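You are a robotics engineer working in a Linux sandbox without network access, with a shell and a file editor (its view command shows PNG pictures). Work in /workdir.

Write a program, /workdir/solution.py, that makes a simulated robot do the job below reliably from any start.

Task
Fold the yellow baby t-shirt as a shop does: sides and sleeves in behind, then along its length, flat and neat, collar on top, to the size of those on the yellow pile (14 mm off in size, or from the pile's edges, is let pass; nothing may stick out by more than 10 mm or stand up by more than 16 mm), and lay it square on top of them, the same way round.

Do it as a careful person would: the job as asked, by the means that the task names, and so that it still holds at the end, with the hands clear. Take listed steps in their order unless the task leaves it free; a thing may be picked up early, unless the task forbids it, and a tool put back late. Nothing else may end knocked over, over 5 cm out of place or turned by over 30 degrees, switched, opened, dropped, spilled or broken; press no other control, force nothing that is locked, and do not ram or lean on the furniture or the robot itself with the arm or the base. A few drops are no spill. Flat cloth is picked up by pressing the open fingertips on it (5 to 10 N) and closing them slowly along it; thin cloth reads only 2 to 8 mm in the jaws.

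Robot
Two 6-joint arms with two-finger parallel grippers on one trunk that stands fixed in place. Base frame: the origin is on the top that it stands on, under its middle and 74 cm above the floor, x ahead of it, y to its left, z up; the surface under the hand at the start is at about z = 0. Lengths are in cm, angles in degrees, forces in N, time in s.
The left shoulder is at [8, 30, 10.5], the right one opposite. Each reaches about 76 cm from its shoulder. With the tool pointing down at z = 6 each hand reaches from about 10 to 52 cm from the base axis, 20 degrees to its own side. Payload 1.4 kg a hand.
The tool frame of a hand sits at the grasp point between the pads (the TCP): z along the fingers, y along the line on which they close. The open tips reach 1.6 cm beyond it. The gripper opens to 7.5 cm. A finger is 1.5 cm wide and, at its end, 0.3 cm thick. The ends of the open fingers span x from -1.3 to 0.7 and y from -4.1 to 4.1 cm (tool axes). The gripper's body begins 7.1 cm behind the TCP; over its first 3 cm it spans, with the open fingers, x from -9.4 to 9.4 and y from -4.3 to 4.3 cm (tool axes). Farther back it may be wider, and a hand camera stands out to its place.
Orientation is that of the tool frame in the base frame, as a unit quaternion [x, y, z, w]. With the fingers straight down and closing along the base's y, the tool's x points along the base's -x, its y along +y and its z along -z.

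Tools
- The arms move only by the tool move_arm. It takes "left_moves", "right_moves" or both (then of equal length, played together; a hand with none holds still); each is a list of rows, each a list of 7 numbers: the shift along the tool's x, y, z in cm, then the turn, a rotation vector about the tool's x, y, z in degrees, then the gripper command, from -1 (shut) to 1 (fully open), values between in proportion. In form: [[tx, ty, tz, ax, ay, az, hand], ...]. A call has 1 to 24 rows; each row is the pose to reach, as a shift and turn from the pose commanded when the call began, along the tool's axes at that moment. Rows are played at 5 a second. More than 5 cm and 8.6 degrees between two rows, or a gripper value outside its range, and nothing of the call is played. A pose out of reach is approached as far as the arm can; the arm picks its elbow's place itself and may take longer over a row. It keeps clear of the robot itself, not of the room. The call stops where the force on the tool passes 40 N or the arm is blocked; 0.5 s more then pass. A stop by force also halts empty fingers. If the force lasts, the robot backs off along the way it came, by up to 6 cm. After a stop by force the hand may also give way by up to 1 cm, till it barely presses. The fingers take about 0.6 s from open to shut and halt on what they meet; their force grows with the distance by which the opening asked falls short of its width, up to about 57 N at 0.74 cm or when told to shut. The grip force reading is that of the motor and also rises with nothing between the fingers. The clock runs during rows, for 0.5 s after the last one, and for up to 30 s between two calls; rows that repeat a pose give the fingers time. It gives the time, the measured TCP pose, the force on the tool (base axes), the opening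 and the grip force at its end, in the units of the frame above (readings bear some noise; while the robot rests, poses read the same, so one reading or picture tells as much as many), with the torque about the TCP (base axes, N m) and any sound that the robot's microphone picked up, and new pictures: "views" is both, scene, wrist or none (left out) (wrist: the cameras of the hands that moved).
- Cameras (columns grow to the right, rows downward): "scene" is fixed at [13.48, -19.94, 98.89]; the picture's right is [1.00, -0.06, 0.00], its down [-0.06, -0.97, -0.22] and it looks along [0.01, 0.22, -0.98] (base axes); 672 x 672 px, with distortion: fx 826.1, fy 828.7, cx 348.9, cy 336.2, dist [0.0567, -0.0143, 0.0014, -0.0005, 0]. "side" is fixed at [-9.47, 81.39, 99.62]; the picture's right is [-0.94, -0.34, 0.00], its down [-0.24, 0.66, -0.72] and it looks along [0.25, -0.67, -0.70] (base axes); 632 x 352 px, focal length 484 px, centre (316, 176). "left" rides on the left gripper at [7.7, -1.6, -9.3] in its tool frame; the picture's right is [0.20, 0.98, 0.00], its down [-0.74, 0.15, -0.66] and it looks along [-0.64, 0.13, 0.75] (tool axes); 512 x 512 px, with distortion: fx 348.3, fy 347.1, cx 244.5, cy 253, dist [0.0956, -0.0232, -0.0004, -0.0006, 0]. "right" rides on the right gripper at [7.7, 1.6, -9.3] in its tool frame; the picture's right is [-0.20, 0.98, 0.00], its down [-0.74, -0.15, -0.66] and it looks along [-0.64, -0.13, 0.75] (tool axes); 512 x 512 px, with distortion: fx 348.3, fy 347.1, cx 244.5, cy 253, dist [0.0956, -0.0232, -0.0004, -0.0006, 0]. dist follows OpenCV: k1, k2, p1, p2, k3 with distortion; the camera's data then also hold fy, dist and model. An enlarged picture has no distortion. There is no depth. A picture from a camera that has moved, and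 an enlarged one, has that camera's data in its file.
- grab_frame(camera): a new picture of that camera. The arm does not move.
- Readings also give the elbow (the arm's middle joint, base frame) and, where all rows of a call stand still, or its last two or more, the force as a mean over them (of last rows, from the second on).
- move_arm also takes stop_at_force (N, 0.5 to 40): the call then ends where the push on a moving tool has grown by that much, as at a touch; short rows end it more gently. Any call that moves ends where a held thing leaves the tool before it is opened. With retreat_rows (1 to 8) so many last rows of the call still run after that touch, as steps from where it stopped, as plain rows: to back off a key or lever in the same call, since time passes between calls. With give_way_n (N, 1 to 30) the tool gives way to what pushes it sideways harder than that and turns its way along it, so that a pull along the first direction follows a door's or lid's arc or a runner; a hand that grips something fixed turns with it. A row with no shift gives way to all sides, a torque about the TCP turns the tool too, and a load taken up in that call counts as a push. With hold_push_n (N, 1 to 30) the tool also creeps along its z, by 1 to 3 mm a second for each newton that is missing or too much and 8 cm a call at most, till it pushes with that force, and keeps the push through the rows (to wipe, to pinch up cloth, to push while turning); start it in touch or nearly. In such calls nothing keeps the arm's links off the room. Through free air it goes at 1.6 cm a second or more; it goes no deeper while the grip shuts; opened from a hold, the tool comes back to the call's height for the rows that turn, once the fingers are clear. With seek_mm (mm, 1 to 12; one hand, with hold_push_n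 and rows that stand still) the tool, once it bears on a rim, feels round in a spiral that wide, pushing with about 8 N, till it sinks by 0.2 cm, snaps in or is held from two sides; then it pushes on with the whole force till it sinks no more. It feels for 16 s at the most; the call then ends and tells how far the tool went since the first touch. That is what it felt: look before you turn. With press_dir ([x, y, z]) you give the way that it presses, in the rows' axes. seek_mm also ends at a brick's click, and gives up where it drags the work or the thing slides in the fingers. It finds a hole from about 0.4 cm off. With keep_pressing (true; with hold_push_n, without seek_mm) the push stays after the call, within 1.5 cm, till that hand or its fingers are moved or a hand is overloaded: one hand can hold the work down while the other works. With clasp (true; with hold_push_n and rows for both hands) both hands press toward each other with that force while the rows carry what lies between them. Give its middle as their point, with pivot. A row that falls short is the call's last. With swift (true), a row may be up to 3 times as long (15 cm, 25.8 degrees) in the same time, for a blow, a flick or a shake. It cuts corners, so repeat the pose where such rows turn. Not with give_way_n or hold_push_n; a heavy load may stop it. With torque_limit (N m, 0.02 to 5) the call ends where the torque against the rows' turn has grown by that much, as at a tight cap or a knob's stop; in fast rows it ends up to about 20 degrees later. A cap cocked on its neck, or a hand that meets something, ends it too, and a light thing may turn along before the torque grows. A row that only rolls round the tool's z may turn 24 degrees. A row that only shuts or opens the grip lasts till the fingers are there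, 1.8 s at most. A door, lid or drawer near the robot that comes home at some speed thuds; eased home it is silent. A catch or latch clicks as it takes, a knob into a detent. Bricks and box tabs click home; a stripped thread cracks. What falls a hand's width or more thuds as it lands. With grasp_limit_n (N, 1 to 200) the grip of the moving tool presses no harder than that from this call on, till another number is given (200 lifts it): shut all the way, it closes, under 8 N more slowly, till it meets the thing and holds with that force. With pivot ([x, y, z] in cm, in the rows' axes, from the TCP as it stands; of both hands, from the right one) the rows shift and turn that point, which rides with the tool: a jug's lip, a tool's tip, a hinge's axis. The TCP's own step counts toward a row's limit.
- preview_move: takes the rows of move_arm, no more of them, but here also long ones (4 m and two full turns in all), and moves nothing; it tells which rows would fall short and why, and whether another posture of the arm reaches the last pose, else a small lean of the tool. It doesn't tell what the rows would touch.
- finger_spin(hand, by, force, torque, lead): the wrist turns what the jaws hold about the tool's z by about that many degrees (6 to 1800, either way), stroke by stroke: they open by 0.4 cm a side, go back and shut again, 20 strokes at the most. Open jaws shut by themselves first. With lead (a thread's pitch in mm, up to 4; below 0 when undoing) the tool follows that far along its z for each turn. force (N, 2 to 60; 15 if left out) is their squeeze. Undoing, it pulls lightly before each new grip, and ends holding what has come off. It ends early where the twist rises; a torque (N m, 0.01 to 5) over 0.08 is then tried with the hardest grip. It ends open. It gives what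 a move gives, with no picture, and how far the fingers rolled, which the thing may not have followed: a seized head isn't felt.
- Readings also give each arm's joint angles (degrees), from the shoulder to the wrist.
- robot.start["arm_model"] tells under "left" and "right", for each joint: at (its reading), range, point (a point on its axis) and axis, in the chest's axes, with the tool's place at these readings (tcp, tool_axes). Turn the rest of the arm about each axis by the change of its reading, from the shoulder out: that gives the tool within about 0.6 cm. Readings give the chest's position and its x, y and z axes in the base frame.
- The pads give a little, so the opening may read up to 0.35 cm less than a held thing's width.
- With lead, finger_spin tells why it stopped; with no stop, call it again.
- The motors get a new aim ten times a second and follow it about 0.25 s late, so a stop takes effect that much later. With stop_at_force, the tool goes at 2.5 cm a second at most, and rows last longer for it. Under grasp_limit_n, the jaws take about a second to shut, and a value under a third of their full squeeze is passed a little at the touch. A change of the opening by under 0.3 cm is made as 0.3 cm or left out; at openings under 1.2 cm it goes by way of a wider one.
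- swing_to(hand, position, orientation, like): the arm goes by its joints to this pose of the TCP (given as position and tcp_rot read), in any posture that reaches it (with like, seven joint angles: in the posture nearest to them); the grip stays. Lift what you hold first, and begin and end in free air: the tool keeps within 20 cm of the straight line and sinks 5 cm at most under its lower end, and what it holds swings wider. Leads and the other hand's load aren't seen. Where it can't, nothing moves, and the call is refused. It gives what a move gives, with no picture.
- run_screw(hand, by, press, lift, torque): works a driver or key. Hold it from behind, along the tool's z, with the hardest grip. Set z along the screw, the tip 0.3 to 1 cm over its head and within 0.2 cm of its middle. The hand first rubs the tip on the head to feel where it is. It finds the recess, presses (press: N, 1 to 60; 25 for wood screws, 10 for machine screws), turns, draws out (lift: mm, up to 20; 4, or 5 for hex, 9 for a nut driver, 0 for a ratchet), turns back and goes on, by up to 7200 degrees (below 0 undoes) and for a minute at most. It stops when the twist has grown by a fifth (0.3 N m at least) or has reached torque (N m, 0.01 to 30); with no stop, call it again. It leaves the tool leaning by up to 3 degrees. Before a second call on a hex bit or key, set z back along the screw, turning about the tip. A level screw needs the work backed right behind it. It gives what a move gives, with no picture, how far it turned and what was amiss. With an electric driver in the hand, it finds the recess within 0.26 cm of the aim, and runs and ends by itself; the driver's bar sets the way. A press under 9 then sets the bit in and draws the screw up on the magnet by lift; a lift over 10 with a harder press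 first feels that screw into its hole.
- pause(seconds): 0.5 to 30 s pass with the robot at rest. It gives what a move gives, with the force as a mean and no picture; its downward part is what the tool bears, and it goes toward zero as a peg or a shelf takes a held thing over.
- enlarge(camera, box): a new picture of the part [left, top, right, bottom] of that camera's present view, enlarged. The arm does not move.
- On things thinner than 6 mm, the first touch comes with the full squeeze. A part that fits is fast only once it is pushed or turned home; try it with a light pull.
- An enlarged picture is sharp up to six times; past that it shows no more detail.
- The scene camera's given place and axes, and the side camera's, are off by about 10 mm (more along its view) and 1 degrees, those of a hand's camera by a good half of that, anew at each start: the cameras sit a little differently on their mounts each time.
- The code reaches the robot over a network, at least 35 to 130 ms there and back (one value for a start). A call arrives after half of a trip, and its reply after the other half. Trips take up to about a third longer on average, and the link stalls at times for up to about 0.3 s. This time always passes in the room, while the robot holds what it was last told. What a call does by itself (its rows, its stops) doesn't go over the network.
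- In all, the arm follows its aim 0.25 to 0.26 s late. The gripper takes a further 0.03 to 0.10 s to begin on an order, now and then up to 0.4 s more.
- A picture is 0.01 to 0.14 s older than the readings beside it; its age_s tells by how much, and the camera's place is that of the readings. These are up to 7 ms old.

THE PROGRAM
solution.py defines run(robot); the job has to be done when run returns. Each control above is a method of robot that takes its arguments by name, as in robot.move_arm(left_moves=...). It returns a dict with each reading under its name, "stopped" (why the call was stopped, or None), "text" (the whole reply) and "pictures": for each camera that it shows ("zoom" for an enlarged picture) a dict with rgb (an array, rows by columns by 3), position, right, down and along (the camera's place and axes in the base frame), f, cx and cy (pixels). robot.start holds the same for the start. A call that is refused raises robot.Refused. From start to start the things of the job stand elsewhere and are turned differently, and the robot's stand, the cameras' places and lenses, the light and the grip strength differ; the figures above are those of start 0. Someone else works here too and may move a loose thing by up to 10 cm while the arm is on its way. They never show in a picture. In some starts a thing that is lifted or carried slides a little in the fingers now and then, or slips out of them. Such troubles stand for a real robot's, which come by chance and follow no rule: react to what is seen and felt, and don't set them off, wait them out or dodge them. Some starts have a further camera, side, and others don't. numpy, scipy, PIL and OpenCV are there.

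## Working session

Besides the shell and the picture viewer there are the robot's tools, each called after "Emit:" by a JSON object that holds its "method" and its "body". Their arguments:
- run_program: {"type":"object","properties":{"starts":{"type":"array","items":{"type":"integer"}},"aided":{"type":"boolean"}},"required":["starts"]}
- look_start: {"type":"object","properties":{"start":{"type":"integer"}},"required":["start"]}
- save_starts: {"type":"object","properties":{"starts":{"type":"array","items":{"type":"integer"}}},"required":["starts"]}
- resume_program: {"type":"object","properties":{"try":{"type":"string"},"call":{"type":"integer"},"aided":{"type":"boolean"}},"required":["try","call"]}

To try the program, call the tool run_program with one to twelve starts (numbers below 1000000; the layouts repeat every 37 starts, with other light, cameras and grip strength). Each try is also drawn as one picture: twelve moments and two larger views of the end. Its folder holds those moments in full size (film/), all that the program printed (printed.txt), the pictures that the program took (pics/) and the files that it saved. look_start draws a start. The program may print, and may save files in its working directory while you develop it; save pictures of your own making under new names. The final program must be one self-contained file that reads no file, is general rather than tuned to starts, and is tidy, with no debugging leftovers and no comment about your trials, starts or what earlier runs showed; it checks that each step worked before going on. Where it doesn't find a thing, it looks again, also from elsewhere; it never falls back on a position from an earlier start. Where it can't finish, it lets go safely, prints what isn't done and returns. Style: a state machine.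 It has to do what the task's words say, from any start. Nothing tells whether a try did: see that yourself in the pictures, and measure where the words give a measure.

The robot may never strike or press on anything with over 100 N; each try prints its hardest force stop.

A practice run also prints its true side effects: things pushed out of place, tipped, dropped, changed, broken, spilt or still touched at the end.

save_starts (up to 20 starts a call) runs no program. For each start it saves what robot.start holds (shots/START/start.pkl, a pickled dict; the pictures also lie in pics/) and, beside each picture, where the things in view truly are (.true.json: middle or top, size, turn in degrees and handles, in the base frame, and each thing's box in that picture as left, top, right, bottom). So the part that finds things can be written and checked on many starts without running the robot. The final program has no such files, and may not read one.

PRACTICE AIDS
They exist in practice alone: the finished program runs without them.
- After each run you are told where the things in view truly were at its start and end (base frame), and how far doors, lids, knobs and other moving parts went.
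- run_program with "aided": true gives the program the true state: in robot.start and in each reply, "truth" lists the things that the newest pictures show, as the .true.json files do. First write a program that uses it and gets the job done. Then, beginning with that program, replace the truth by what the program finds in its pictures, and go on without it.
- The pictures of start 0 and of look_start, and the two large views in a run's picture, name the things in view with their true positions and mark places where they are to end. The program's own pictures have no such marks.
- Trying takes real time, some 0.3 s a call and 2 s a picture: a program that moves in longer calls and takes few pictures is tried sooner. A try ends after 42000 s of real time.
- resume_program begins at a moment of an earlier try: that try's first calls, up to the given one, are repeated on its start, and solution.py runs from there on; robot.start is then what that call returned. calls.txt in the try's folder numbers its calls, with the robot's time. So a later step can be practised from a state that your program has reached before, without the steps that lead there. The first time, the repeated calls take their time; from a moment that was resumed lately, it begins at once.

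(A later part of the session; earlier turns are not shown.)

```bash
cd /workdir && cat src/hands.py
```

```text
from vision import *

# ---------------------------------------------------------------- handling cloth

EMPTY = .1
HOVER = 2.2
WIDE = 7.5
HEM_LEAN, SCOOP_LEAN, FLIP_SKEW = 28, 34, 17
CAMERA, SIGHT = np.array([7.7, -1.6, -9.3]), np.array([-.46, .09, .88])
PARK = np.array([15, 50, 14])
SHOWING_PLACES = np.array([[38, 13, 11], [34, -3, 11], [19, 6, 11]])
DIAMOND = np.array([[1, 0, 0], [0, 1, 0], [-1, 0, 0], [0, -1, 0]])


class Grip:
    """Where a hand takes the cloth: a point on its edge, the way into it, how deep, and the fingers' lean that way."""

    firm, floor, creep = TOUCH, -.8, .4

    def __init__(self, point, inward, bite=2, opening=4, lean=0):
        self.point, self.inward, self.opening = np.array(point), np.array(inward), opening
        self.jaws, self.lean = bearing(inward), self.inward * lean
        self.sweep = at(self.inward * opening / 4, 0)
        self.held = self.point + self.inward * bite
        self.shut = self.held - self.sweep[:2]

    def approach(self, hover=HOVER):
        """Stops high above the cloth, twice just over it for a look and a correction, and pressing on it."""
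        over = Stop(at(self.shut, hover), self.jaws, self.firm, self.lean, 14)
        return [Stop(at(self.shut, 8), self.jaws), over, over,
                Stop(at(self.shut, self.floor), self.jaws, self.firm, self.lean, 6)]


class Scoop(Grip):
    """A leaning grip whose lower finger slides in under a thick edge while the upper one comes straight down."""

    firm, floor, creep = LEVEL, -.4, 0

    def __init__(self, point, inward, depth, lean):
        cosine, sine = heading(lean)
        opening = (depth + 1.2) / cosine
        super().__init__(point, inward, depth, opening, lean)
        self.sweep, self.shut = at(self.inward * cosine, -sine) * opening / 2, self.held


def arc(start, end, jaws, rise, rest, swing=0, tilt=0, lean=0, roll=0):
    """Stops that carry a held edge over in a bow."""
    middle, way, radius = (start + end) / 2, unit(end - start), distance(start, end) / 2
    return [Stop(at(middle - way * radius * np.cos(np.pi * share) + swing * np.sin(np.pi * share),
                    .4 + (rest - .4) * share + rise * radius * np.sin(np.pi * share)),
                 jaws + roll * share, STEADY, lean - way * tilt * share, speed=14) for share in (.2, .4, .6, .8, 1)]


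def leaving(stop, way):
    """Two stops that lead opened fingers off the cloth."""
    return [Stop(stop.tip + at(way, .3 * np.linalg.norm(way)), stop.jaws, STEADY, stop.lean, speed=10),
            Stop(stop.tip + at(1.7 * way, 6), stop.jaws, HOLD, .7 * stop.lean)]


def side_scoops(shape, frame, along, depth, lean, skew=0):
    """Scoops on both side edges, their fingers turned by skew away from the collar."""
    sides = {h: frame.side(h) * frame.left for h in HANDS}
    return {h: Scoop(shape.edge(frame.point(0, along), side), heading(skew) @ [-side, -frame.up], depth, lean)
            for h, side in sides.items()}


def tipped(frame, across, along, height, raised, slope, speed):
    """A stop for a hand holding a side of face-down cloth whose collar end is raised about the frame's across line.

    The fingers point into the cloth at a slope out of its plane, so the cloth bends at the jaws but is not twisted.
    """
    lengthwise, face = (heading(raised - turn) @ [at(frame.up, 0), [0, 0, 1]] for turn in (0, 90))
    inward = heading(FLIP_SKEW) @ [at(-np.sign(across) * frame.left, 0), -lengthwise]
    fingers, width = heading(slope) @ [inward, face], np.cross(face, inward)
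    yaw, *lean = tool_turns(Rotation.from_matrix(np.c_[width, np.cross(fingers, width), fingers]))
    return Stop(at(frame.point(across, along), height), yaw - 90, EXACT, lean, speed)


class Hands(Motion):
    """Looking, pinching and pressing."""

    def __init__(self, robot):
        super().__init__(robot)
        self.calibration = Calibration(robot.start["pictures"]["scene"])
        self.mount = {h: np.zeros(3) for h in HANDS}

    def park(self):
        """Both arms out to their sides, clear of the scene camera's view."""
        places = {h: PARK * [1, SIDE[h], 1] for h in HANDS}
        paths = {h: [Stop(at(self.aim[h], max(self.aim[h][2], 13)), self.aim[h][3] + 90, LOOSE, self.aim[h][4:] / 2),
                     Stop(places[h])] for h in HANDS if distance(self.aim[h][:3], places[h]) > 2}
        if paths:
            self.go(paths)
        self.settle()

    def scene(self):
        view = self.calibration.view(self.robot.grab_frame(camera="scene")["pictures"]["scene"])
        for hand in HANDS:
            view.blank_balls(self.balls(hand, self.aim[hand])[0, 6:], RADII[6:] + .5)
        return view

    def calibrate(self, hand):
        """Show the shut fingertips to the scene camera in several postures, to learn the errors of the arm."""
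        self.park()
        empty, joints, pixels = self.scene(), [], []
        for i, place in enumerate(SHOWING_PLACES * [1, SIDE[hand], 1]):
            for turn in (-1) ** i * np.array([-70, -15, 15, 70]):
                way = self.arm[hand].radial(place) + turn
                self.go({hand: [Stop(place, way + 180 * (turn > 0), AIMED, 55 * heading(way))]}, opening=0)
                tip, fingers = self.tip(hand), at(heading(way), -.7)
                pixel = sighted_tip(self.scene(), empty, tip, fingers) if empty.sees(tip + 4 * DIAMOND) else None
                if pixel is not None:
                    joints.append(self.joints(hand)[0])
                    pixels.append(pixel)
        errors, agreeing = arm_errors(self.model[hand], empty, np.array(joints), pixels) if pixels else (None, 0)
        self.log("NOTE cal", hand[0], np.round(errors, 1), agreeing, len(pixels)); self.sightings = {**getattr(self, "sightings", {}), hand: (joints, pixels)}
        if agreeing < 5:
            raise Trouble(f"the {hand} fingertips are not seen")
        self.correct(hand, errors)

    def wrist(self, hand):
        """The view of a hand's camera after the last move, set right by the fingertips in it."""
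        view = View(self.reading.get("pictures", {}).get(hand) or self.robot.grab_frame(camera=hand)["pictures"][hand])
        (tip, rotation), (true_tip, true_rotation) = self.read_pose(hand), self.arm[hand].forward(self.joints(hand))
        error = mount_error(view, tip[0] - rotation[0].apply(TIP), rotation[0], self.opening(hand))
        if error is not None:
            self.mount[hand] = error
        view = view.moved(np.r_[self.mount[hand] @ view.axes, 0, 0, 0])
        return view.moved(np.r_[true_tip[0] - tip[0], (true_rotation * rotation.inv())[0].as_rotvec(degrees=True)], tip[0])

    def overlook(self, point):
        """The view of the nearer hand's camera from straight above a point, as high as the arm can hold it."""
        hand = "left" if point[1] > 5 else "right"
        point = point + max(25 - distance(point, self.arm[hand].base), 0) * unit(point - self.arm[hand].base)
        camera, sight = CAMERA * [1, SIDE[hand], 1] - TIP, SIGHT * [1, SIDE[hand], 1]
        level = Rotation.align_vectors([[0, 0, -1]], [sight])[0]
        rotations = Rotation.from_euler("z", np.arange(0, 360, 10)[:, None], degrees=True) * level
        for height in range(35, 24, -1):
            tips = at(point, height) - rotations.apply(camera)
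            margin, balls = self.postures(hand, tips, rotations.as_matrix())
            room = np.minimum.reduce([margin / 3, body_gap(balls), self.farthest - (balls[:, 0, :, 0] + RADII).max(1) + 2])
            if room.max() > 2.5:
                break
        best = np.argmax(room)
        yaw, *lean = tool_turns(rotations[best])
        self.go({hand: [Stop(tips[best], yaw - 90, AIMED, lean)]}, opening=WIDE, views="wrist")
        return self.wrist(hand)

    def offset(self, hand, shape):
        """How far the cloth near a hovering hand lies from where the scene picture had it."""
        view, tip = self.wrist(hand).blank(self.pile, PILE_HALF + 1.5, PILE_HEIGHT + .5), self.tip(hand)
        doubt = 2 if shape.map.view.sees(tip + DIAMOND * 4) else 3
        _, shift, fit = register(view, tip, shape, 8, doubt)
        self.log('REG', hand, shift.round(1), round(fit, 2))
        return -shift if fit > .8 and np.linalg.norm(shift) < doubt else np.zeros(2)

    def confirm(self, shape):
        """Make sure that the cloth still lies where it was seen."""
        now = Map([self.scene()], shape.map.height)
        probes = shape.outline[shape.seen], shape.outward[shape.seen]
        inside, outside = (look_up(now.labels, probes[0] + depth * probes[1]) for depth in (-1.5, 1.5))
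        before = look_up(shape.map.labels, probes[0] + 1.5 * probes[1])
        if np.mean((inside == TABLE) | ((outside == CLOTH) & (before == TABLE))) > .12:
            raise Trouble("the shirt has been moved")

    def plan_grips(self, paths, grips, pressing):
        """Plan with the hands where their jaws will shut, then set them back by the sweep until they press."""
        plan = self.plan(paths)
        for hand, grip in grips.items():
            plan.nodes[hand][1:plan.marks[pressing] + 1, :3] -= grip.sweep
        return plan

    def take(self, paths, grips, shape, thin=True):
        """Pinch at the paths' fourth stop and return the rest; thin cloth is first checked with the wrist cameras."""
        self.play(self.plan_grips(paths, grips, 3), 1, opening=max(g.opening for g in grips.values()),
                  views="wrist" if thin else "none")
        self.confirm(shape)
        shifts = {h: at(self.offset(h, shape) + self.aim[h][:2] - self.tip(h)[:2], 0) if thin else 0 for h in grips}
        plan = self.plan_grips({h: [stop.shifted(shifts[h]) for stop in paths[h][2:]] for h in grips}, grips, 1)
        self.play(plan, 1)
        self.pinch(grips)
        return plan

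    def touch(self, hands, lag=.8):
        """Lower the hands until the table holds each back by about this much."""
        for _ in range(3):
            missing = {h: lag - (self.tip(h)[2] - self.aim[h][2]) for h in hands}
            deeper = {h: (0, 0, -gap) for h, gap in missing.items() if gap > .35}
            if deeper:
                self.shift(deeper, rows=2)

    def pinch(self, grips):
        """Close pressing fingers along the cloth; where they stay empty, reach a little farther in."""
        scooping = any(isinstance(g, Scoop) for g in grips.values())
        rows = 5 if scooping else 2
        for attempt in range(3):
            if attempt:
                self.shift({h: (0, 0, 0) for h in grips}, opening=max(g.opening for g in grips.values()))
                self.shift({h: at(g.creep * g.inward, 3) - g.sweep for h, g in grips.items()}, rows=2)
                self.shift({h: at(g.creep * g.inward, -3.1) for h, g in grips.items()}, rows=3)
            self.touch(grips)
            if scooping:
                self.send({h: np.r_[self.aim[h][:2], self.tip(h)[2] + .2, self.aim[h][3:]]
                           + np.linspace(0, np.r_[g.sweep[:2], .1, 0, 0, 0], 4) for h, g in grips.items()})
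            self.shift({h: g.sweep * ([0, 0, 1] if scooping else 1) for h, g in grips.items()},
                       rows=rows, opening=0, over=rows)
            grips = {h: g for h, g in grips.items() if self.opening(h) < EMPTY}
            if not grips:
                return
        raise Trouble("the fingers do not get hold of the cloth")

    def let_go(self, plan, opening=2):
        """Carry on to the last stop but two, open the fingers there, and lead them away."""
        self.play(plan, -3)
        self.shift({h: (0, 0, 0) for h in plan.nodes}, opening=opening)
        self.play(plan)

    def drag(self, way, height, turn=0):
        """Press open fingertips on something and draw it along, with the hand and jaws' line that suit best."""
        lengths = np.r_[0, np.cumsum(np.linalg.norm(np.diff(way, axis=0), axis=1))]
        plans, start, shares = [], way[0], lengths / max(lengths[-1], 1e-6)
        for hand in (h for h in HANDS if distance(self.arm[h].base, start) < 55):
            for jaws in self.arm[hand].radial(np.mean(way, 0)) - turn / 2 + np.array([90, 45, 0, -45]):
                plans.append(self.plan({hand: [
                    Stop(at(start, height + 8), jaws), Stop(at(start, height + 4), jaws, TOUCH, speed=14),
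                    *(Stop(at(point, height), jaws + turn * share, TOUCH, speed=8) for point, share in zip(way, shares)),
                    Stop(at(way[-1], height + 8), jaws + turn, HOLD)]}))
        if not plans:
            raise Trouble("something lies out of reach")
        self.play(min(plans, key=lambda plan: plan.cost), opening=WIDE)

    def pressing(self, frame, spots, floor, toward):
        """A plan for one hand that comes down at each of some places in a frame, and slides to the same in another."""
        hand = min(HANDS, key=lambda h: abs(distance(self.arm[h].base, frame.point(*np.mean(spots, 0))) - 30))
        path = [Stop(at(frame.point(*spots[0]), floor + 8), frame.angle + 90)]
        for spot in spots:
            path += [Stop(at(place.point(*spot), floor + height), frame.angle + 90, TOUCH, speed=speed)
                     for place, height, speed in ((frame, 4.5, 22), (frame, 0, 10), (toward, -.05, 3), (toward, 4.5, 22))]
        return self.plan({hand: path})

    def pat(self, frame, spots, floor, opening, toward=None):
        """Press cloth flat with two fingertips; with a second frame, inch it over to there."""
        self.play(self.pressing(frame, spots, floor, toward or frame), opening=opening)

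    def stretch(self, frame, spots, floor):
        """Draw slack out of cloth by spreading two pressing fingertips on it."""
        plan = self.pressing(frame, spots, floor, frame)
        for i in range(len(spots)):
            self.play(plan, 4 * i + 2, opening=4.2)
            self.shift({h: (0, 0, 0) for h in plan.nodes}, rows=2, opening=WIDE, over=2)
            self.play(plan, 4 * i + 4)
```

```bash
cd /workdir && cat src/job.py
```

```text
from hands import *

# ---------------------------------------------------------------- the job

SHIRT_LENGTH = 33.8
FLAT = Pattern(("hem", (0, 0), (12.5, 0)), ("side", (12.5, 0), (12.9, 19.7)), ("sleeve", (12.9, 19.7), (16.3, 19.3)),
               ("sleeve", (16.3, 19.3), (20.1, 25.2)), ("sleeve", (20.1, 25.2), (13.2, 29.6)),
               ("shoulder", (13.2, 29.6), (6.2, 32.1)), ("collar", (6.2, 32.1), (4.4, SHIRT_LENGTH)),
               ("collar", (4.4, SHIRT_LENGTH), (0, 32.8)))
BODY_ONLY = Pattern(("hem", (0, 0), (12.5, 0)), ("side", (12.5, 0), (12.8, 14)))
STRIP = Pattern(("hem", (0, 0), (8, 0)), ("side", (8, 0), (8, 31)), ("shoulder", (8, 31), (6.2, 32.1)),
                ("collar", (6.2, 32.1), (4.4, SHIRT_LENGTH)), ("collar", (4.4, SHIRT_LENGTH), (0, 32.8)))
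FOLDED = Pattern(("crease", (0, -8.3), (6.5, -8.1)), ("side", (6.9, -7.4), (7.8, 5.6)),
                 ("shoulder", (7.6, 5.9), (4.4, 8.3)), ("neck", (4.4, 8.3), (0, 7.3)))
PACKET = Pattern(("crease", (0, -8.6), (7.6, -8.6)), ("side", (8, -8), (8, 6)), ("hem", (7.6, 7), (0, 7.8)))
PRINT_PLACE = (.6, -4.4)
PACKET_HEIGHT = 2
SIDE_CREASE, HALF_WIDTH, HEM_SHORT, COLLAR_BEYOND, LEAN = 8.8, 7.6, 1.6, 4.3, 55
NEAR = np.arange(-30, 31, 10)
PATS = [(across * (-1) ** row, along) for row, along in enumerate((0, -3.3, -6.3, 3, 5.5)) for across in (2.7, -2.7)]
TOP_PATS = [(across * (-1) ** row, along) for row, along in enumerate((-1, -4, -7, 2, 5)) for across in (2.4, -2.4)]
HEM_PATH = ((26, 22, HOLD, 16), (34, 37, LOOSE, 16), (34, 36.9, LOOSE, .2), (42, 37, LOOSE, 8), (42, 36.9, LOOSE, .1),
            (32, 29.5, LOOSE, 8), (21, 19, HOLD, 8), (11, 9, HOLD, 12), (4, 3.2, HOLD, 12))
SIDE_PATS = [(6.8, along) for along in (17, 22, 27)] + [(0, 27), (0, 23)] + [(-6.8, along) for along in (27, 22, 17)]
GRIP_BELOW, END_SLOPE, REST, SINK, AHEAD = 4.2, 16, 1.2, .8, 10
SEARCH_PLACES = [(x, y) for x in (22, 40) for y in (0, 22, -22)]


def folded_shirt(shapes, within=1):
    """The frame of a shop-folded shirt on top of a pile, and the share of its outline that shows."""
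    found = [(0, None)]
    for shape in shapes[:3]:
        shape = shape.top()
        duck = shape.print_frame()
        if duck is None or shape.area > 400:
            continue
        for turn in (0, 90, 180, 270):
            frame = FOLDED.fit(shape, duck.angle + turn + np.arange(-40, 41, 10))
            share = FOLDED.share(shape, frame, within=within)
            if distance(frame.local(duck.origin), PRINT_PLACE) < 1 + within and share > .75:
                found.append((share * np.mean(~look_up(shape.hidden, frame.point(*FOLDED.points.T))), frame))
    return max(found, key=lambda f: f[0])[::-1]


def reach_across(frame):
    """Half the extent of a pile along y."""
    return np.abs([frame.left[1], frame.up[1]]) @ PILE_HALF


class Job(Hands):
    """Each state looks, acts and returns the next state; None ends the job."""

    def __init__(self, robot):
        super().__init__(robot)
        self.home = self.place = self.edge = self.shape = self.frame = None
        self.open_sides, self.toward_robot, self.pile_view = [], False, None

    @property
    def loaded(self):
        return self.pile_top > PILE_HEIGHT

    # -------- finding things

    def find_pile(self, just_moved=False):
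        """Look for the pile from above, and with the hands' cameras if too little of it shows."""
        self.park()
        shapes = Map([self.scene()], self.pile_top - .4).shapes()
        frame, shown = folded_shirt(shapes, 1.8 if self.loaded else 1)
        if shown < .7:
            blobs = [s.centre for s in shapes if abs(s.centre[1]) > 15]
            guesses = [f.origin for f in (frame, self.pile) if f] + sorted(blobs, key=lambda b: -abs(b[1]))[:1]
            frame = self.search_pile(guesses + [np.array([25, y]) for y in (48, -48, 32, -32)])
        if self.home is None:
            self.home = frame
        elif not just_moved and distance(frame.origin, self.pile.origin) > 3:
            self.home = Frame(self.home.origin + frame.origin - self.pile.origin,
                              self.home.angle + frame.angle - self.pile.angle)
        self.pile = frame

    def search_pile(self, guesses):
        for point in guesses:
            for _ in range(3):
                shapes = Map([self.overlook(point)], self.pile_top - .4).shapes()
                frame, _ = folded_shirt(shapes, 1.8 if self.loaded else 1)
                near = [s.centre for s in shapes if distance(s.centre, point) < 20]
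                if frame and distance(frame.origin, point) < 3.5:
                    return frame
                if not near:
                    break
                point = frame.origin if frame else near[0]
        raise Trouble("the pile is not found")

    def find_shirt(self, height=CLOTH_HEIGHT):
        """Look from above, and with the hands' cameras wherever the shirt goes out of that picture."""
        self.park()
        table = Map([self.scene().blank(self.pile, PILE_HALF + 1.2, PILE_HEIGHT)], height)
        looked = [self.pile.origin]
        while len(looked) < 6:
            shape = next(iter(table.shapes()), None)
            places = SEARCH_PLACES if shape is None else (shape.outline + 3 * shape.outward)[~shape.seen]
            places = np.array([p for p in places if p[0] > 12 and min(distance(p, q) for q in looked) > 11])
            if len(places) < (1 if shape is None else 8):
                break
            near = np.linalg.norm(places[:, None] - places, axis=-1) < 10
            looked.append(places[near[np.argmax(near.sum(1))]].mean(0))
            view = self.overlook(looked[-1]).blank(self.pile, PILE_HALF + 2, PILE_HEIGHT)
            table.add(view if shape is None else register(view, at(looked[-1], 0), shape, 22, 3)[0])
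        if not table.shapes():
            raise Trouble("the shirt is not found")
        return table.shapes()[0]

    def from_above(self, height, beside=None, half=None):
        """The outline of the pile's top as a hand's camera sees it from straight above."""
        view = self.overlook(self.pile.origin)
        if beside is not None:
            view.blank(beside, half + .8, 0)
        shapes = [s for s in Map([view], height).shapes() if distance(s.centre, self.pile.origin) < 8]
        if not shapes:
            raise Trouble("the pile is not where it was")
        return shapes[0]

    def move_pile(self, target, turn=0):
        """Slide the whole pile, by a way that keeps clear of the arms' feet, and look where it has got to."""
        pile, self.pile = self.pile, None
        (x, y), way = pile.origin, [pile.origin, target]
        if abs(y) > 15 > abs(target[1]):
            way[1:1] = np.array([(max(x, 24), np.clip(y, -38, 38)), (24, 26 * np.sign(y)), (18, 11 * np.sign(y))]
                                if target[0] < 23 else [(target[0] + 1, np.clip(y, -23, 23))])
        onward = unit(target - way[-2])
        way[-1:] = [target + 2.4 * onward, target - .3 * onward] if self.loaded else [target + 1.5 * onward]
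        try:
            self.drag(way, PILE_HEIGHT - 1, turn * (1.2 if self.loaded else 1.5))
        finally:
            self.pile = Frame(target, pile.angle)
        self.find_pile(just_moved=True)

    # -------- states

    def learn_arms(self):
        """Find out how far each hand truly is from where it is read."""
        for hand in HANDS:
            if self.arm[hand] is self.model[hand]:
                self.calibrate(hand)
        return self.survey

    def survey(self):
        """Find the pile and choose where the shirt is to lie face down, making room for its sleeves."""
        self.find_pile()
        self.toward_robot = self.home.up[0] < 0
        side = np.sign(self.pile.origin[1])
        room = abs(self.pile.origin[1]) - reach_across(self.pile)
        if room < 22:
            self.move_pile(self.pile.origin + [0, side * (23.5 - room)])
            return self.survey
        self.park()
        edge = Map([self.scene()], 0).far_edge()
        self.edge, self.farthest = min(edge, 50), FARTHEST_X + 10 * (edge < 52)
        self.place = Frame((np.clip(self.edge - SHIRT_LENGTH + .5, 8.5, 11.5), side * min(room - 23.5, 0)), 0)
        return self.look_over

    def look_over(self):
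        """Tell whether the shirt lies flat on its face, or with its hem straight and free, or neither."""
        shape = self.shape = self.find_shirt()
        face_up = shape.print_frame() is not None
        frame = self.frame = FLAT.fit(shape, NEAR, ("hem", "side", "shoulder", "collar"))
        shares = [FLAT.share(shape, frame, (edge,), sign, 1.5) for edge in ("hem", "side", "shoulder", "collar")
                  for sign in (1, -1)]
        sleeves = [shape.reach(frame, sign, 15, 32) for sign in (1, -1)]
        if shape.area > 700: self.log("NOTE flat", round(min(shares), 1), np.round(sleeves, 1), round(shape.area))
        if not face_up and min(shares) > .6 and min(sleeves) > 17.8:
            self.open_sides = sorted(HANDS, key=lambda h: sleeves[HANDS.index(h)])
            return self.fold_side
        frame = self.frame = BODY_ONLY.fit(shape, 180 + NEAR)
        corners = shape.gaps(frame.point(np.array([12.2, -12.2]), np.zeros(2)))
        if shape.area > 420: self.log("NOTE rect", round(BODY_ONLY.share(shape, frame), 2), corners.round(1))
        if shape.area > 420 and BODY_ONLY.share(shape, frame) > .9 and corners.max() < 1.3:
            return self.turn_over
        return self.spread

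    def spread(self):
        """Lift the shirt by its cuffs and lay it out face up, hem away from the robot, its collar part under it."""
        shape, middle = self.shape, np.array([27, self.place.origin[1]])
        front = shape.print_frame() or Frame(shape.centre, 180)
        cuffs, grips, paths = dict(zip(HANDS, shape.both_cuffs(front)[::-1])), {}, {}
        askew = wrap(90 - bearing(cuffs["left"][1] - cuffs["right"][1]))
        for hand, (_, corner, end, side) in cuffs.items():
            grip = grips[hand] = Grip(corner + 1.3 * end, side, 2.2)
            y, stop = middle[1] + 18.2 * SIDE[hand], min(self.edge, 45) - 23
            top, turn = np.array([stop + 14, y]), wrap(-90 * SIDE[hand] - grip.jaws)
            jaws = grip.jaws + turn
            paths[hand] = grip.approach() + [
                Stop(at(grip.held, 5), grip.jaws, HOLD), Stop(at((grip.held + top) / 2, 15), jaws - turn / 2, LOOSE),
                Stop(at(top, 31), jaws, LOOSE), Stop((stop + 28, y, 30), jaws, LOOSE, speed=14),
                Stop((stop + 28, y, 29.9), jaws, LOOSE, speed=.2),
                Stop((stop + 13.8, y, 13), jaws, HOLD, speed=14), Stop((stop + 2.5, y, 3), jaws, HOLD, speed=14),
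                Stop((stop, y, 1.3), jaws, HOLD, (0, -15 * SIDE[hand]), speed=12)]
            paths[hand] += leaving(paths[hand][-1], np.array([0, SIDE[hand]]))
        plan = self.plan(paths) if abs(askew) < 35 else None
        if plan is None or plan.clash > -.3 or plan.cost > 100:
            self.drag([shape.centre, middle], 0, np.clip(1.15 * askew, -130, 130))
        else:
            self.let_go(self.take(paths, grips, shape), 2.5)
        return self.look_over

    def turn_over(self):
        """Lift the shirt by its hem and lay it face down, drawing it toward the robot."""
        shape, body, grips, paths = self.shape, self.frame, {}, {}
        hem = np.array([shape.edge(body.point(across, 6), -body.up) for across in np.arange(-13, 13.1, .2)])
        straight = hem[np.abs(body.local(hem)[:, 1]) < .8]
        for hand in HANDS:
            end = straight[np.argmax(SIDE[hand] * straight[:, 1])] - 1.3 * body.side(hand) * body.left
            grips[hand] = Grip(shape.edge(end + 3 * body.up, -body.up), body.up)
        half = distance(grips["left"].point, grips["right"].point) / 2 + 1.3
        for hand, grip in grips.items():
            across, jaws = SIDE[hand] * half, grip.jaws + wrap(-body.angle, 180)
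            paths[hand] = grip.approach() + [Stop(at(grip.held + body.up, 7), grip.jaws, HOLD, speed=16)] + [
                Stop(at(self.place.point(across, along), height), jaws, firm, speed=speed)
                for along, height, firm, speed in HEM_PATH]
            paths[hand].append(Stop(at(self.place.point(across - .3 * SIDE[hand], 1), 1.2), jaws, HOLD, (10, 0), 10))
            paths[hand] += leaving(paths[hand][-1], -self.place.up)
        self.let_go(self.take(paths, grips, shape))
        return self.look_over

    def flip(self, hand, point, crease, rise, ahead=0, swing=0):
        """Take a point of a side's edge and lay it over a crease along the shirt."""
        frame = self.frame
        grip, (across, along) = Grip(point, -SIDE[hand] * frame.left), frame.local(point)
        target = frame.point(2 * SIDE[hand] * crease - across, along + ahead)
        way = unit(target - point)
        path = grip.approach() + arc(point + .8 * way, target - .8 * way, grip.jaws, rise, 1, swing * frame.up, 15)
        self.let_go(self.take({hand: path + leaving(path[-1], way)}, {hand: grip}, self.shape))

    def fold_side(self):
        """Fold one side and its sleeve onto the back, by the cuff."""
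        hand, crease = self.open_sides[0], SIDE_CREASE
        if len(self.open_sides) == 1:
            crease += np.clip(HALF_WIDTH - self.shape.reach(self.frame, -SIDE[hand], 16, 28), -1, 1)
        self.flip(hand, self.shape.farthest(SIDE[hand] * self.frame.left), crease, 1.1, ahead=2.2, swing=-3.3)
        self.open_sides.pop(0)
        return self.check_sides

    def check_sides(self):
        """Measure how far the folded sides reach."""
        shape = self.shape = self.find_shirt(.7)
        if self.open_sides:
            self.frame = FLAT.fit(shape, NEAR, ("hem", "side", "shoulder", "collar"), SIDE[self.open_sides[0]])
        else:
            self.frame = STRIP.fit(shape, NEAR, stretch=.1)
        for hand in set(HANDS) - set(self.open_sides):
            self.log("NOTE", hand[0], np.round([shape.reach(self.frame, SIDE[hand], a, a + 5) for a in (0, 8, 16, 21, 26)], 1))
        return self.fold_side if self.open_sides else self.press_sides

    def press_sides(self):
        """Pat the side folds and the sleeves down, so that they keep their place."""
        self.pat(self.frame, SIDE_PATS, 0, 2.6)
        return self.fold_length

    def fold_length(self):
        """Take the hem by both sides and lay it on the shoulders."""
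        shape = self.shape = self.find_shirt(.7)
        strip = STRIP.fit(shape, NEAR, stretch=.1)
        top = strip.local(shape.outline)[:, 1].max()
        grips, paths = side_scoops(shape, strip, 2, 1.8, HEM_LEAN), {}
        half = distance(grips["left"].shut, grips["right"].shut) / 2
        for hand, grip in grips.items():
            end = strip.point(SIDE[hand] * min(half, 6.4), top - HEM_SHORT - 2)
            paths[hand] = grip.approach(2.5) + [Stop(at(grip.shut, 1), grip.jaws, STEADY, grip.lean, speed=9)]
            paths[hand] += arc(grip.shut, end, grip.jaws, .6, 2.6, lean=LEAN * grip.inward, roll=180 * SIDE[hand])
            paths[hand] += leaving(paths[hand][-1], -2.2 * grip.inward)
        self.let_go(self.take(paths, grips, shape, thin=False))
        self.frame = strip.shifted(0, top - PILE_HALF[1])
        return self.press

    def find_packet(self):
        """The frame in the middle of the folded shirt, and its half sizes."""
        shape = self.shape = self.find_shirt(PACKET_HEIGHT - .5)
        frame = PACKET.fit(shape, self.frame.angle + np.arange(-40, 41, 10), ("crease", "side"), stretch=.1)
        outline = frame.local(shape.outline)
        low, high = outline.min(0), outline.max(0)
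        self.frame = frame.shifted(*(low + high) / 2)
        self.log("NOTE K", (high - low).round(1), round(self.frame.angle))
        return self.frame, (high - low) / 2

    def press(self):
        """Pat the folds down."""
        packet, _ = self.find_packet()
        self.pat(packet, PATS, 0, WIDE)
        return self.turn_packet

    def stations(self):
        """Where the folded shirt and the pile are to lie, in line and crease to crease, for turning it over."""
        side = np.sign(self.home.origin[1])
        if self.toward_robot:
            return Frame((37, -6 * side), 0), Frame((17, 0), 180)
        return Frame((17.5, 0), 180), Frame((37.5, 0), 0)

    def turn_packet(self):
        """Slide the folded shirt to its station."""
        packet, goal = self.find_packet()[0], self.stations()[0]
        turn = wrap(goal.angle - packet.angle)
        if abs(turn) < 6 and distance(packet.origin, goal.origin) < 2:
            return self.fetch_pile
        if abs(turn) > 100:
            turn, goal = turn / 2, Frame((28, 0), 0)
        self.drag([packet.origin, goal.origin], .2, 1.05 * turn)
        self.frame = Frame(goal.origin, packet.angle + turn)
        return self.turn_packet

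    def fetch_pile(self):
        """Slide the pile to its station."""
        self.find_pile()
        goal = self.stations()[1]
        turn = wrap(goal.angle - self.pile.angle, 180)
        if distance(self.pile.origin, goal.origin) < 2 and abs(turn) < 10:
            return self.stack
        self.move_pile(goal.origin, turn)
        return self.fetch_pile

    def stack(self):
        """Lift the folded shirt by its shoulders and hem together, and turn it over onto the pile."""
        packet, half = self.find_packet()
        self.pile_view = FOLDED.fit(self.from_above(PILE_HEIGHT - .6, packet, half), self.pile.angle + np.arange(-5, 6, 5))
        self.log("NOTE V", self.pile.local(self.pile_view.origin).round(1), round(wrap(self.pile_view.angle - self.pile.angle), 1))
        if distance(self.pile_view.origin, self.pile.origin) > 3:
            return self.fetch_pile
        self.park()
        goal = self.pile.shifted(0, 0, wrap(packet.angle - self.pile.angle) - wrap(packet.angle - self.pile.angle, 180))
        grips, paths = side_scoops(self.shape, packet, half[1] - GRIP_BELOW, 3, SCOOP_LEAN, FLIP_SKEW), {}
        slopes = [90 - SCOOP_LEAN, 15 if self.toward_robot else -10, -END_SLOPE]
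        for hand, grip in grips.items():
            across, along = packet.local(grip.shut)
            drop, top = along + half[1], PILE_HEIGHT + REST
            lift = [(packet, drop * heading(raised) + [-half[1], 1], raised, 12) for raised in (0, 30, 60)]
            carry = [(packet, (-half[1] + 1, top + drop), 90, 12), (goal, (half[1] - .5, top + drop), 90, 10)]
            lay = [(goal, drop * heading(raised) + [half[1], top - SINK * np.sin(np.radians(raised))], min(raised + AHEAD, 180), 7)
                   for raised in (100, 120, 140, 160, 180)]
            paths[hand] = grip.approach(2.5) + [
                tipped(frame, across, *place, raised, np.interp(raised, [0, 90, 180], slopes), speed)
                for frame, place, raised, speed in lift + carry + lay]
            paths[hand] += leaving(paths[hand][-1], -3.5 * unit(paths[hand][-1].lean))
        self.let_go(self.take(paths, grips, self.shape, thin=False), 2.2)
        self.pile_top = PILE_HEIGHT + PACKET_HEIGHT
        return self.smooth

    def smooth(self):
        """Draw the front smooth and pat it down."""
        self.stretch(self.pile, [(0, along) for along in (3, 0, -3.5, -6.5)], PILE_HEIGHT + .2)
        self.pat(self.pile, TOP_PATS, PILE_HEIGHT + .1, WIDE)
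        return self.square_up

    def square_up(self):
        """Measure the shirt against the pile under it, and inch it over where it lies off."""
        self.park()
        shape = self.from_above(PILE_HEIGHT + 1.2)
        outline = self.pile_view.local(shape.outline[shape.seen])
        low, high = outline.min(0), outline.max(0)
        self.log("NOTE Q", low.round(1), high.round(1))
        return self.put_back

    def put_back(self):
        """Slide the pile back to its place."""
        turn = wrap(self.home.angle - self.pile.angle)
        if distance(self.pile.origin, self.home.origin) < 2 and abs(turn) < 15:
            self.park()
            return None
        self.move_pile(self.home.origin, turn)
        return self.put_back
```

```bash
cd /workdir && cat dev/j.py dev/k.py dev/ed.py dev/sum.py dev/last.py dev/grid.py dev/after.py dev/fake.py tmp/ld.py tmp/stub.py; cat solution.py; ls
```

```text
"""dev harness round src/job.py"""
import sys,os,time,pickle,traceback; sys.path[:0]=['/workdir/src','/workdir/dev']
from job import *
import job,hands,vision
from h import variant,startno,Proxy,A
class DJ(Job):
    def __init__(s,robot,state=None):
        s.f=open('log.txt','w',buffering=1); s.t0=time.time(); s.n=0; s.keep=[]
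        if not state: Job.__init__(s,Proxy(robot)); return
        s.robot=Proxy(robot); d=pickle.load(open(state if state[0]=='/' else '/workdir/runs/'+state+'.pkl','rb')); s.robot.calls=d.pop('calls'); s.robot.truth=d.pop('truth'); s.astray=set(); s.__dict__.update(d)
        if 'farthest' not in d: s.farthest=FARTHEST_X+10*(s.home is not None and s.home.up[0]<0)
        if 'model' not in d:
            st=pickle.load(open(f'/workdir/shots/{startno()}/start.pkl','rb')); s.model={h:Arm(st['arm_model'][h],A(st['chest position'])) for h in HANDS}; s.arm=dict(s.model); s.pile_view=None; s.toward_robot=s.home.up[0]<0
    def log(s,*a): print(*a,file=s.f)
    def save(s,name):
        d={k:v for k,v in s.__dict__.items() if k not in('f','robot','t0','keep','watch')}; d['reading']={k:v for k,v in s.reading.items() if k!='pictures'}
        pickle.dump(dict(d,calls=s.robot.calls,truth=s.robot.truth),open(name+'.pkl','wb'))
    def plan(s,paths):
        t=time.process_time(); p=super().plan(paths); s.last=p; return p
    def play(s,plan,*a,**k):
        if plan.done==0: s.log(f'  plan cost={plan.cost:.0f} clash={plan.clash:.1f}')
        super().play(plan,*a,**k)
    def send(s,nodes,**k):
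        try: super().send(nodes,**k)
        finally:
            s.log(f"  #{s.robot.calls} t={s.reading['time_s']:.0f} w={time.time()-s.t0:.0f}",*[f"|{h[0]} {s.tip(h).round(1)} d={(s.tip(h)-s.aim[h][:3]).round(1)} {s.aim[h][3:].round()} o={s.opening(h)} f={s.reading[h+'_force'][2]}" for h in nodes])
    def rejoined(s,nodes): s.log('DETOUR',[l[:150] for l in s.reading['text'].split('\n') if 'reach' in l]); return super().rejoined(nodes)
    def pinch(s,grips):
        c=s.robot.calls
        try: super().pinch(grips)
        finally: s.log('PINCH calls',s.robot.calls-c,*[(h[0],s.opening(h)) for h in grips])
    def offset(s,h,shape):
        o=super().offset(h,shape); s.log('OFFSET',h,o.round(2)); return o*getattr(s,'trust',1)
    def things(s): t=s.robot.truth; return [] if not t else t['things'] if isinstance(t,dict) else t
    def find_pile(s,**k):
        super().find_pile(**k); P=[x for x in s.things() if x['name'].startswith('folded')]; s.log('PILE',s.pile.origin.round(1),round(s.pile.angle%360),*[(x['centre'],x['yaw']+90) for x in P if x['centre'][2]>4])
    def find_shirt(s,*a,**k):
        sh=super().find_shirt(*a,**k); s.n+=1; v=sh.map.view; c=s.place.point(0,17) if s.place else sh.centre; s.picture(f'p{s.n:02d}',v,Frame(*((c,0) if sh.area>400 or not s.open_sides==[] or s.shape is None or sh.map.height<1 else (sh.centre,0))),26 if sh.map.height<1 else 15,sh.map.height,sh)
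        x=[x for x in s.things() if x['name'].startswith('yellow baby')]; s.log('SHIRT',s.n,round(sh.area),*[f"top={t['top_z']} z={t['centre'][2]} open={t['lies_open']}" for t in x]); return sh
    def picture(s,name,v,F,half,z,sh=None,n=420):
        U,L=np.meshgrid(np.linspace(half,-half,n),np.linspace(half,-half,n),indexing='ij'); im=cv2.remap(v.rgb,v.pixels(np.dstack([F.point(L,U),np.full(U.shape,z)])).astype(np.float32),None,cv2.INTER_CUBIC)
        if sh is not None:
            for l in ((half-F.local(sh.outline[::4]))*n/2/half).astype(int): cv2.circle(im,tuple(int(x) for x in l),0,(255,0,0),-1)
        cv2.imwrite(name+'.jpg',im[...,::-1])
    def stacked(s,name):
        s.park(); s.n+=1; s.picture(f'p{s.n:02d}',s.scene(),Frame(s.pile.origin,0),15,7.6)
        T=s.things(); x=[x for x in T if x['name'].startswith('yellow baby')]; P=[p for p in T if p['name'].startswith('folded') and p['centre'][2]>4]
        F=Frame(P[0]['centre'][:2],P[0]['yaw']+90) if P else s.pile
        if x: s.log('NOTE',name,'top',x[0]['top_z'],'mid',F.local(x[0]['centre'][:2]).round(1),'neck',F.local(x[0]['neck'][:2]).round(1),'corners',[(*F.local(c[:2]).round(1).tolist(),c[2]) for c in x[0]['corners']],'pile',F.origin,F.angle)
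    def smooth(s): s.stacked('laid'); return super().smooth()
    def square_up(s): s.stacked('square'); return super().square_up()
    def overlook(s,p):
        v=super().overlook(p); s.n+=1; cv2.imwrite(f'p{s.n:02d}.jpg',v.rgb[...,::-1]); s.log('OVER',np.round(p),v.position.round(1)); return v
    def recal(s): s.park(); s.calibration=Calibration(s.robot.grab_frame(camera='scene')['pictures']['scene'])
    def side(s,name,c,half=25):
        try: v=View(s.robot.grab_frame(camera='side')['pictures']['side'])
        except Exception: return
        m=v.pixels(A(c,float)); r=min(170,half*v.lens[0,0]/distance(c,v.position)); m=np.clip(m,r,A(v.rgb.shape[1::-1])-r)
        cv2.imwrite(name+'.jpg',cv2.resize(s.robot.enlarge(camera='side',box=[int(x) for x in(*(m-r),*(m+r))])['pictures']['zoom']['rgb'],(500,500))[...,::-1])
    def drive(s,first='learn_arms',until=None,limit=30):
        state=getattr(s,first); errs=0
        for k in range(limit):
            name=s.name=state.__name__; s.log('STATE',name,'call',s.robot.calls); s.save(f'{name}_{s.robot.calls}')
            if name==until: break
            try: state=state()
            except Trouble as e:
                s.log('TROUBLE',e); print('TROUBLE',name,str(e)[:80]); errs+=1
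                if errs>2: break
                try: s.shift({h:(0,0,0) for h in HANDS},opening=4)
                except Trouble: pass
                if name in('spread','turn_over','fold_side'): state=s.look_over
            if state is None: break
    watch={}; name=""
    def snap(s,hands,half=16):
        c=np.mean([s.tip(h) for h in hands],0); s.n+=1
        if len(hands)==1:
            h=next(iter(hands)); cv2.imwrite(f'p{s.n:02d}.jpg',s.robot.grab_frame(camera=h)['pictures'][h]['rgb'][...,::-1]); s.n+=1
        s.side(f'p{s.n:02d}',[c[0],c[1],max(c[2]-6,2)],half)
    def let_go(s,plan,opening=2):
        W=s.watch.get(s.name,())
        for i in W:
            if 0<=i<len(plan.marks)-3: s.play(plan,i); s.snap(plan.nodes)
        s.play(plan,-3)
        if -3 in W: s.snap(plan.nodes)
        s.shift({h:(0,0,0) for h in plan.nodes},opening=opening)
        if -2 in W: s.snap(plan.nodes)
        s.play(plan)
        if -1 in W: s.snap(plan.nodes)
    def rest(s):
        try: s.go({h:[Stop((40,30*SIDE[h],16),90,HOLD,(0,0))] for h in HANDS})
        except Trouble: pass
"""flip study"""
from j import *
class Done(Exception): pass
class K(DJ):
    def snap(s,hands,half=14):
        c=np.mean([s.tip(h) for h in hands],0)
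        s.n+=1; s.picture(f'p{s.n:02d}',s.scene(),Frame(c[:2],0),13,c[2])
        if s.stop_at is not None and s.last.done>=s.last.marks[s.stop_at]: raise Done
    stop_at=None
    def wr(s,hands=HANDS):
        for h in hands:
            v=View(s.robot.grab_frame(camera=h)['pictures'][h]); m=np.clip(v.pixels(s.tip(h)).astype(int),150,362)
            s.n+=1; cv2.imwrite(f'p{s.n:02d}.jpg',v.rgb[m[1]-150:m[1]+150,m[0]-150:m[0]+150,::-1])
def sub(f,old,new):
    s=open(f).read(); assert old in s,(f,old[:50]); open(f,'w').write(s.replace(old,new))
def between(f,a,b,new):
    s=open(f).read(); i=s.index(a); j=s.index(b,i) if b else len(s); open(f,'w').write(s[:i]+new+s[j:])
M,V,H,J=('/workdir/src/'+n+'.py' for n in('motion','vision','hands','job')); D='/workdir/dev/j.py'
import sys,glob,re
for r in sorted(glob.glob(f'/workdir/runs/{sys.argv[1]}*'),key=lambda r:(int(r.split("start")[-1].split("_")[0]),r)):
    o=[]
    for l in open(r+'/log.txt'):
        w=l.split()
        if l.startswith('STATE'): o.append(f'>{w[1][:7]}@{w[3]}')
        elif l.startswith('DETOUR'): m=re.search(r'(left|right) hand.*\(row \d+: ([^;]*)',l); o.append('D:'+(m.group(1)[0]+m.group(2)[-12:] if m else ''))
        elif l.startswith('PINCH') and w[2]!='1': o.append('P'+w[2])
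        elif l.startswith('OFFSET') and '-o' in sys.argv: o.append(re.sub(r'\s+',',',l[12:].strip()))
        elif l.startswith('TROUBLE'): o.append('!'+l[8:50].strip())
        elif l.startswith('NOTE'): o.append(l[5:].strip())
        elif re.match(r'\w*Error',l): o.append(l[:100].strip())
    print(r.split('start')[-1],*[x for i,x in enumerate(o) if i==0 or x!=o[i-1]])
import sys,glob,os,cv2,numpy as np
# last.py RUN N : the last N looks of each start
T=[]; n=int(sys.argv[2]); s=int(os.environ.get('S',230))
for r in sorted(glob.glob(f'/workdir/runs/{sys.argv[1]}*'),key=lambda r:(int(r.split("start")[-1].split("_")[0]),r)):
    F=sorted(glob.glob(r+'/'+os.environ.get('G','p*')+'.jpg'))[-n:]
    for f in F: im=cv2.resize(cv2.imread(f),(s,s),interpolation=cv2.INTER_AREA); cv2.putText(im,r.split("start")[-1]+os.path.basename(f)[:-4],(3,16),0,.55,(0,0,255),2); T.append(im)
    T+=[np.zeros((s,s,3),np.uint8)]*((n-len(F))*(len(glob.glob(f"/workdir/runs/{sys.argv[1]}*"))>1))
c=min(len(T),int(os.environ.get('C',6))); T+=[0*T[0]]*(-len(T)%c)
cv2.imwrite('/workdir/tmp/a.jpg',np.vstack([np.hstack(T[i:i+c]) for i in range(0,len(T),c)]),[1,92])
import sys,glob,os,cv2,numpy as np
# grid.py RUN start:first-last ... : chosen looks
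T=[]; s=int(os.environ.get('S',250))
for a in sys.argv[2:]:
    k,r=a.split(':'); 
    for part in r.split(','):
        lo,hi=(part.split('-')+[part])[:2] if '-' in part else (part,part)
        for i in range(int(lo),int(hi)+1):
            f=f'/workdir/runs/{sys.argv[1]}_start{k}/p{i:02d}.jpg'
            im=cv2.resize(cv2.imread(f),(s,s),interpolation=cv2.INTER_AREA) if os.path.exists(f) else np.zeros((s,s,3),np.uint8)
            cv2.putText(im,f'{k}p{i}',(3,16),0,.55,(0,0,255),2); T.append(im)
c=min(len(T),int(os.environ.get('C',6))); T+=[0*T[0]]*(-len(T)%c)
cv2.imwrite('/workdir/tmp/a.jpg',np.vstack([np.hstack(T[i:i+c]) for i in range(0,len(T),c)]),[1,92])
import sys,glob,os,cv2,numpy as np
# after.py RUN state [before] : the look after each run of a state
T=[]; s=int(os.environ.get('S',230))
for r in sorted(glob.glob(f'/workdir/runs/{sys.argv[1]}*'),key=lambda r:(int(r.split("start")[-1].split("_")[0]),r)):
    want=False; last=None
    for l in open(r+'/log.txt'):
        w=l.split()
        if l.startswith('STATE') and w[1]==sys.argv[2]: want=w[3]
        if l.startswith('SHIRT'):
            if want:
                for n in ([last] if len(sys.argv)>3 else [])+[int(w[1])]:
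                    im=cv2.resize(cv2.imread(f'{r}/p{n:02d}.jpg'),(s,s),interpolation=cv2.INTER_AREA); cv2.putText(im,f'{r.split("start")[-1]}p{n}@{want}',(3,16),0,.5,(0,0,255),2); T.append(im)
            want=False; last=int(w[1])
c=min(len(T),int(os.environ.get('C',6))); T+=[0*T[0]]*(-len(T)%c)
cv2.imwrite('/workdir/tmp/a.jpg',np.vstack([np.hstack(T[i:i+c]) for i in range(0,len(T),c)]),[1,92])
"""dry run on a saved start: the robot does what it is told, the scene picture never changes"""
from j import *
class Fake:
    Refused=ValueError
    def __init__(s,k): s.start=pickle.load(open(f'/workdir/shots/{k}/start.pkl','rb')); s.r=dict(s.start,stopped=None,text='')
    def grab_frame(s,camera): return dict(pictures=s.start['pictures'])
    def move_arm(s,**k):
        s.r=dict(s.r)
        for h in HANDS:
            if h+'_moves' in k:
                m=A(k[h+'_moves']); d=np.diff(np.vstack([np.zeros(7),m]),axis=0); assert np.linalg.norm(d[:,:3],axis=1).max()<5,'long row'
                R=Rotation.from_quat(s.r[h+'_tcp_rot']); s.r[h+'_position']=s.r[h+'_position']+R.apply(m[-1,:3]); s.r[h+'_tcp_rot']=(R*Rotation.from_rotvec(m[-1,3:6],degrees=True)).as_quat(); s.r[h+'_opening']=max(.3,(m[-1,6]+1)*3.75)
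        return s.r
import sys; sys.path.insert(0,'/workdir/dev')
from fake import *
class Halt(Exception): pass
def load(name):
    k=int(name.split('start')[1].split('/')[0].split('_')[0]); r=Fake(k); b=DJ(r,name); r.r=dict(b.reading,stopped=None,text=''); return b
def nodes(p,every=1):
    for h,n in p.nodes.items(): print(h,f'cost {p.cost:.0f} clash {p.clash:.1f}',*[str(x.round().astype(int).tolist()).replace(' ','') for x in n[::every]])
import sys; sys.path.insert(0,'/workdir/dev')
from j import *
def run(robot):
    b=DJ(robot)
    try: b.drive(limit=36); b.save(f'end_{b.robot.calls}')
    except Exception: b.log(traceback.format_exc()); print('CRASH')
    b.rest()
import sys; sys.path.insert(0,'/workdir/dev')
from j import *
def run(robot):
    b=DJ(robot)
    try: b.drive(limit=36); b.save(f'end_{b.robot.calls}')
    except Exception: b.log(traceback.format_exc()); print('CRASH')
    b.rest()
dev
pics
runs
shots
solution.py
src
start0
tmp
```

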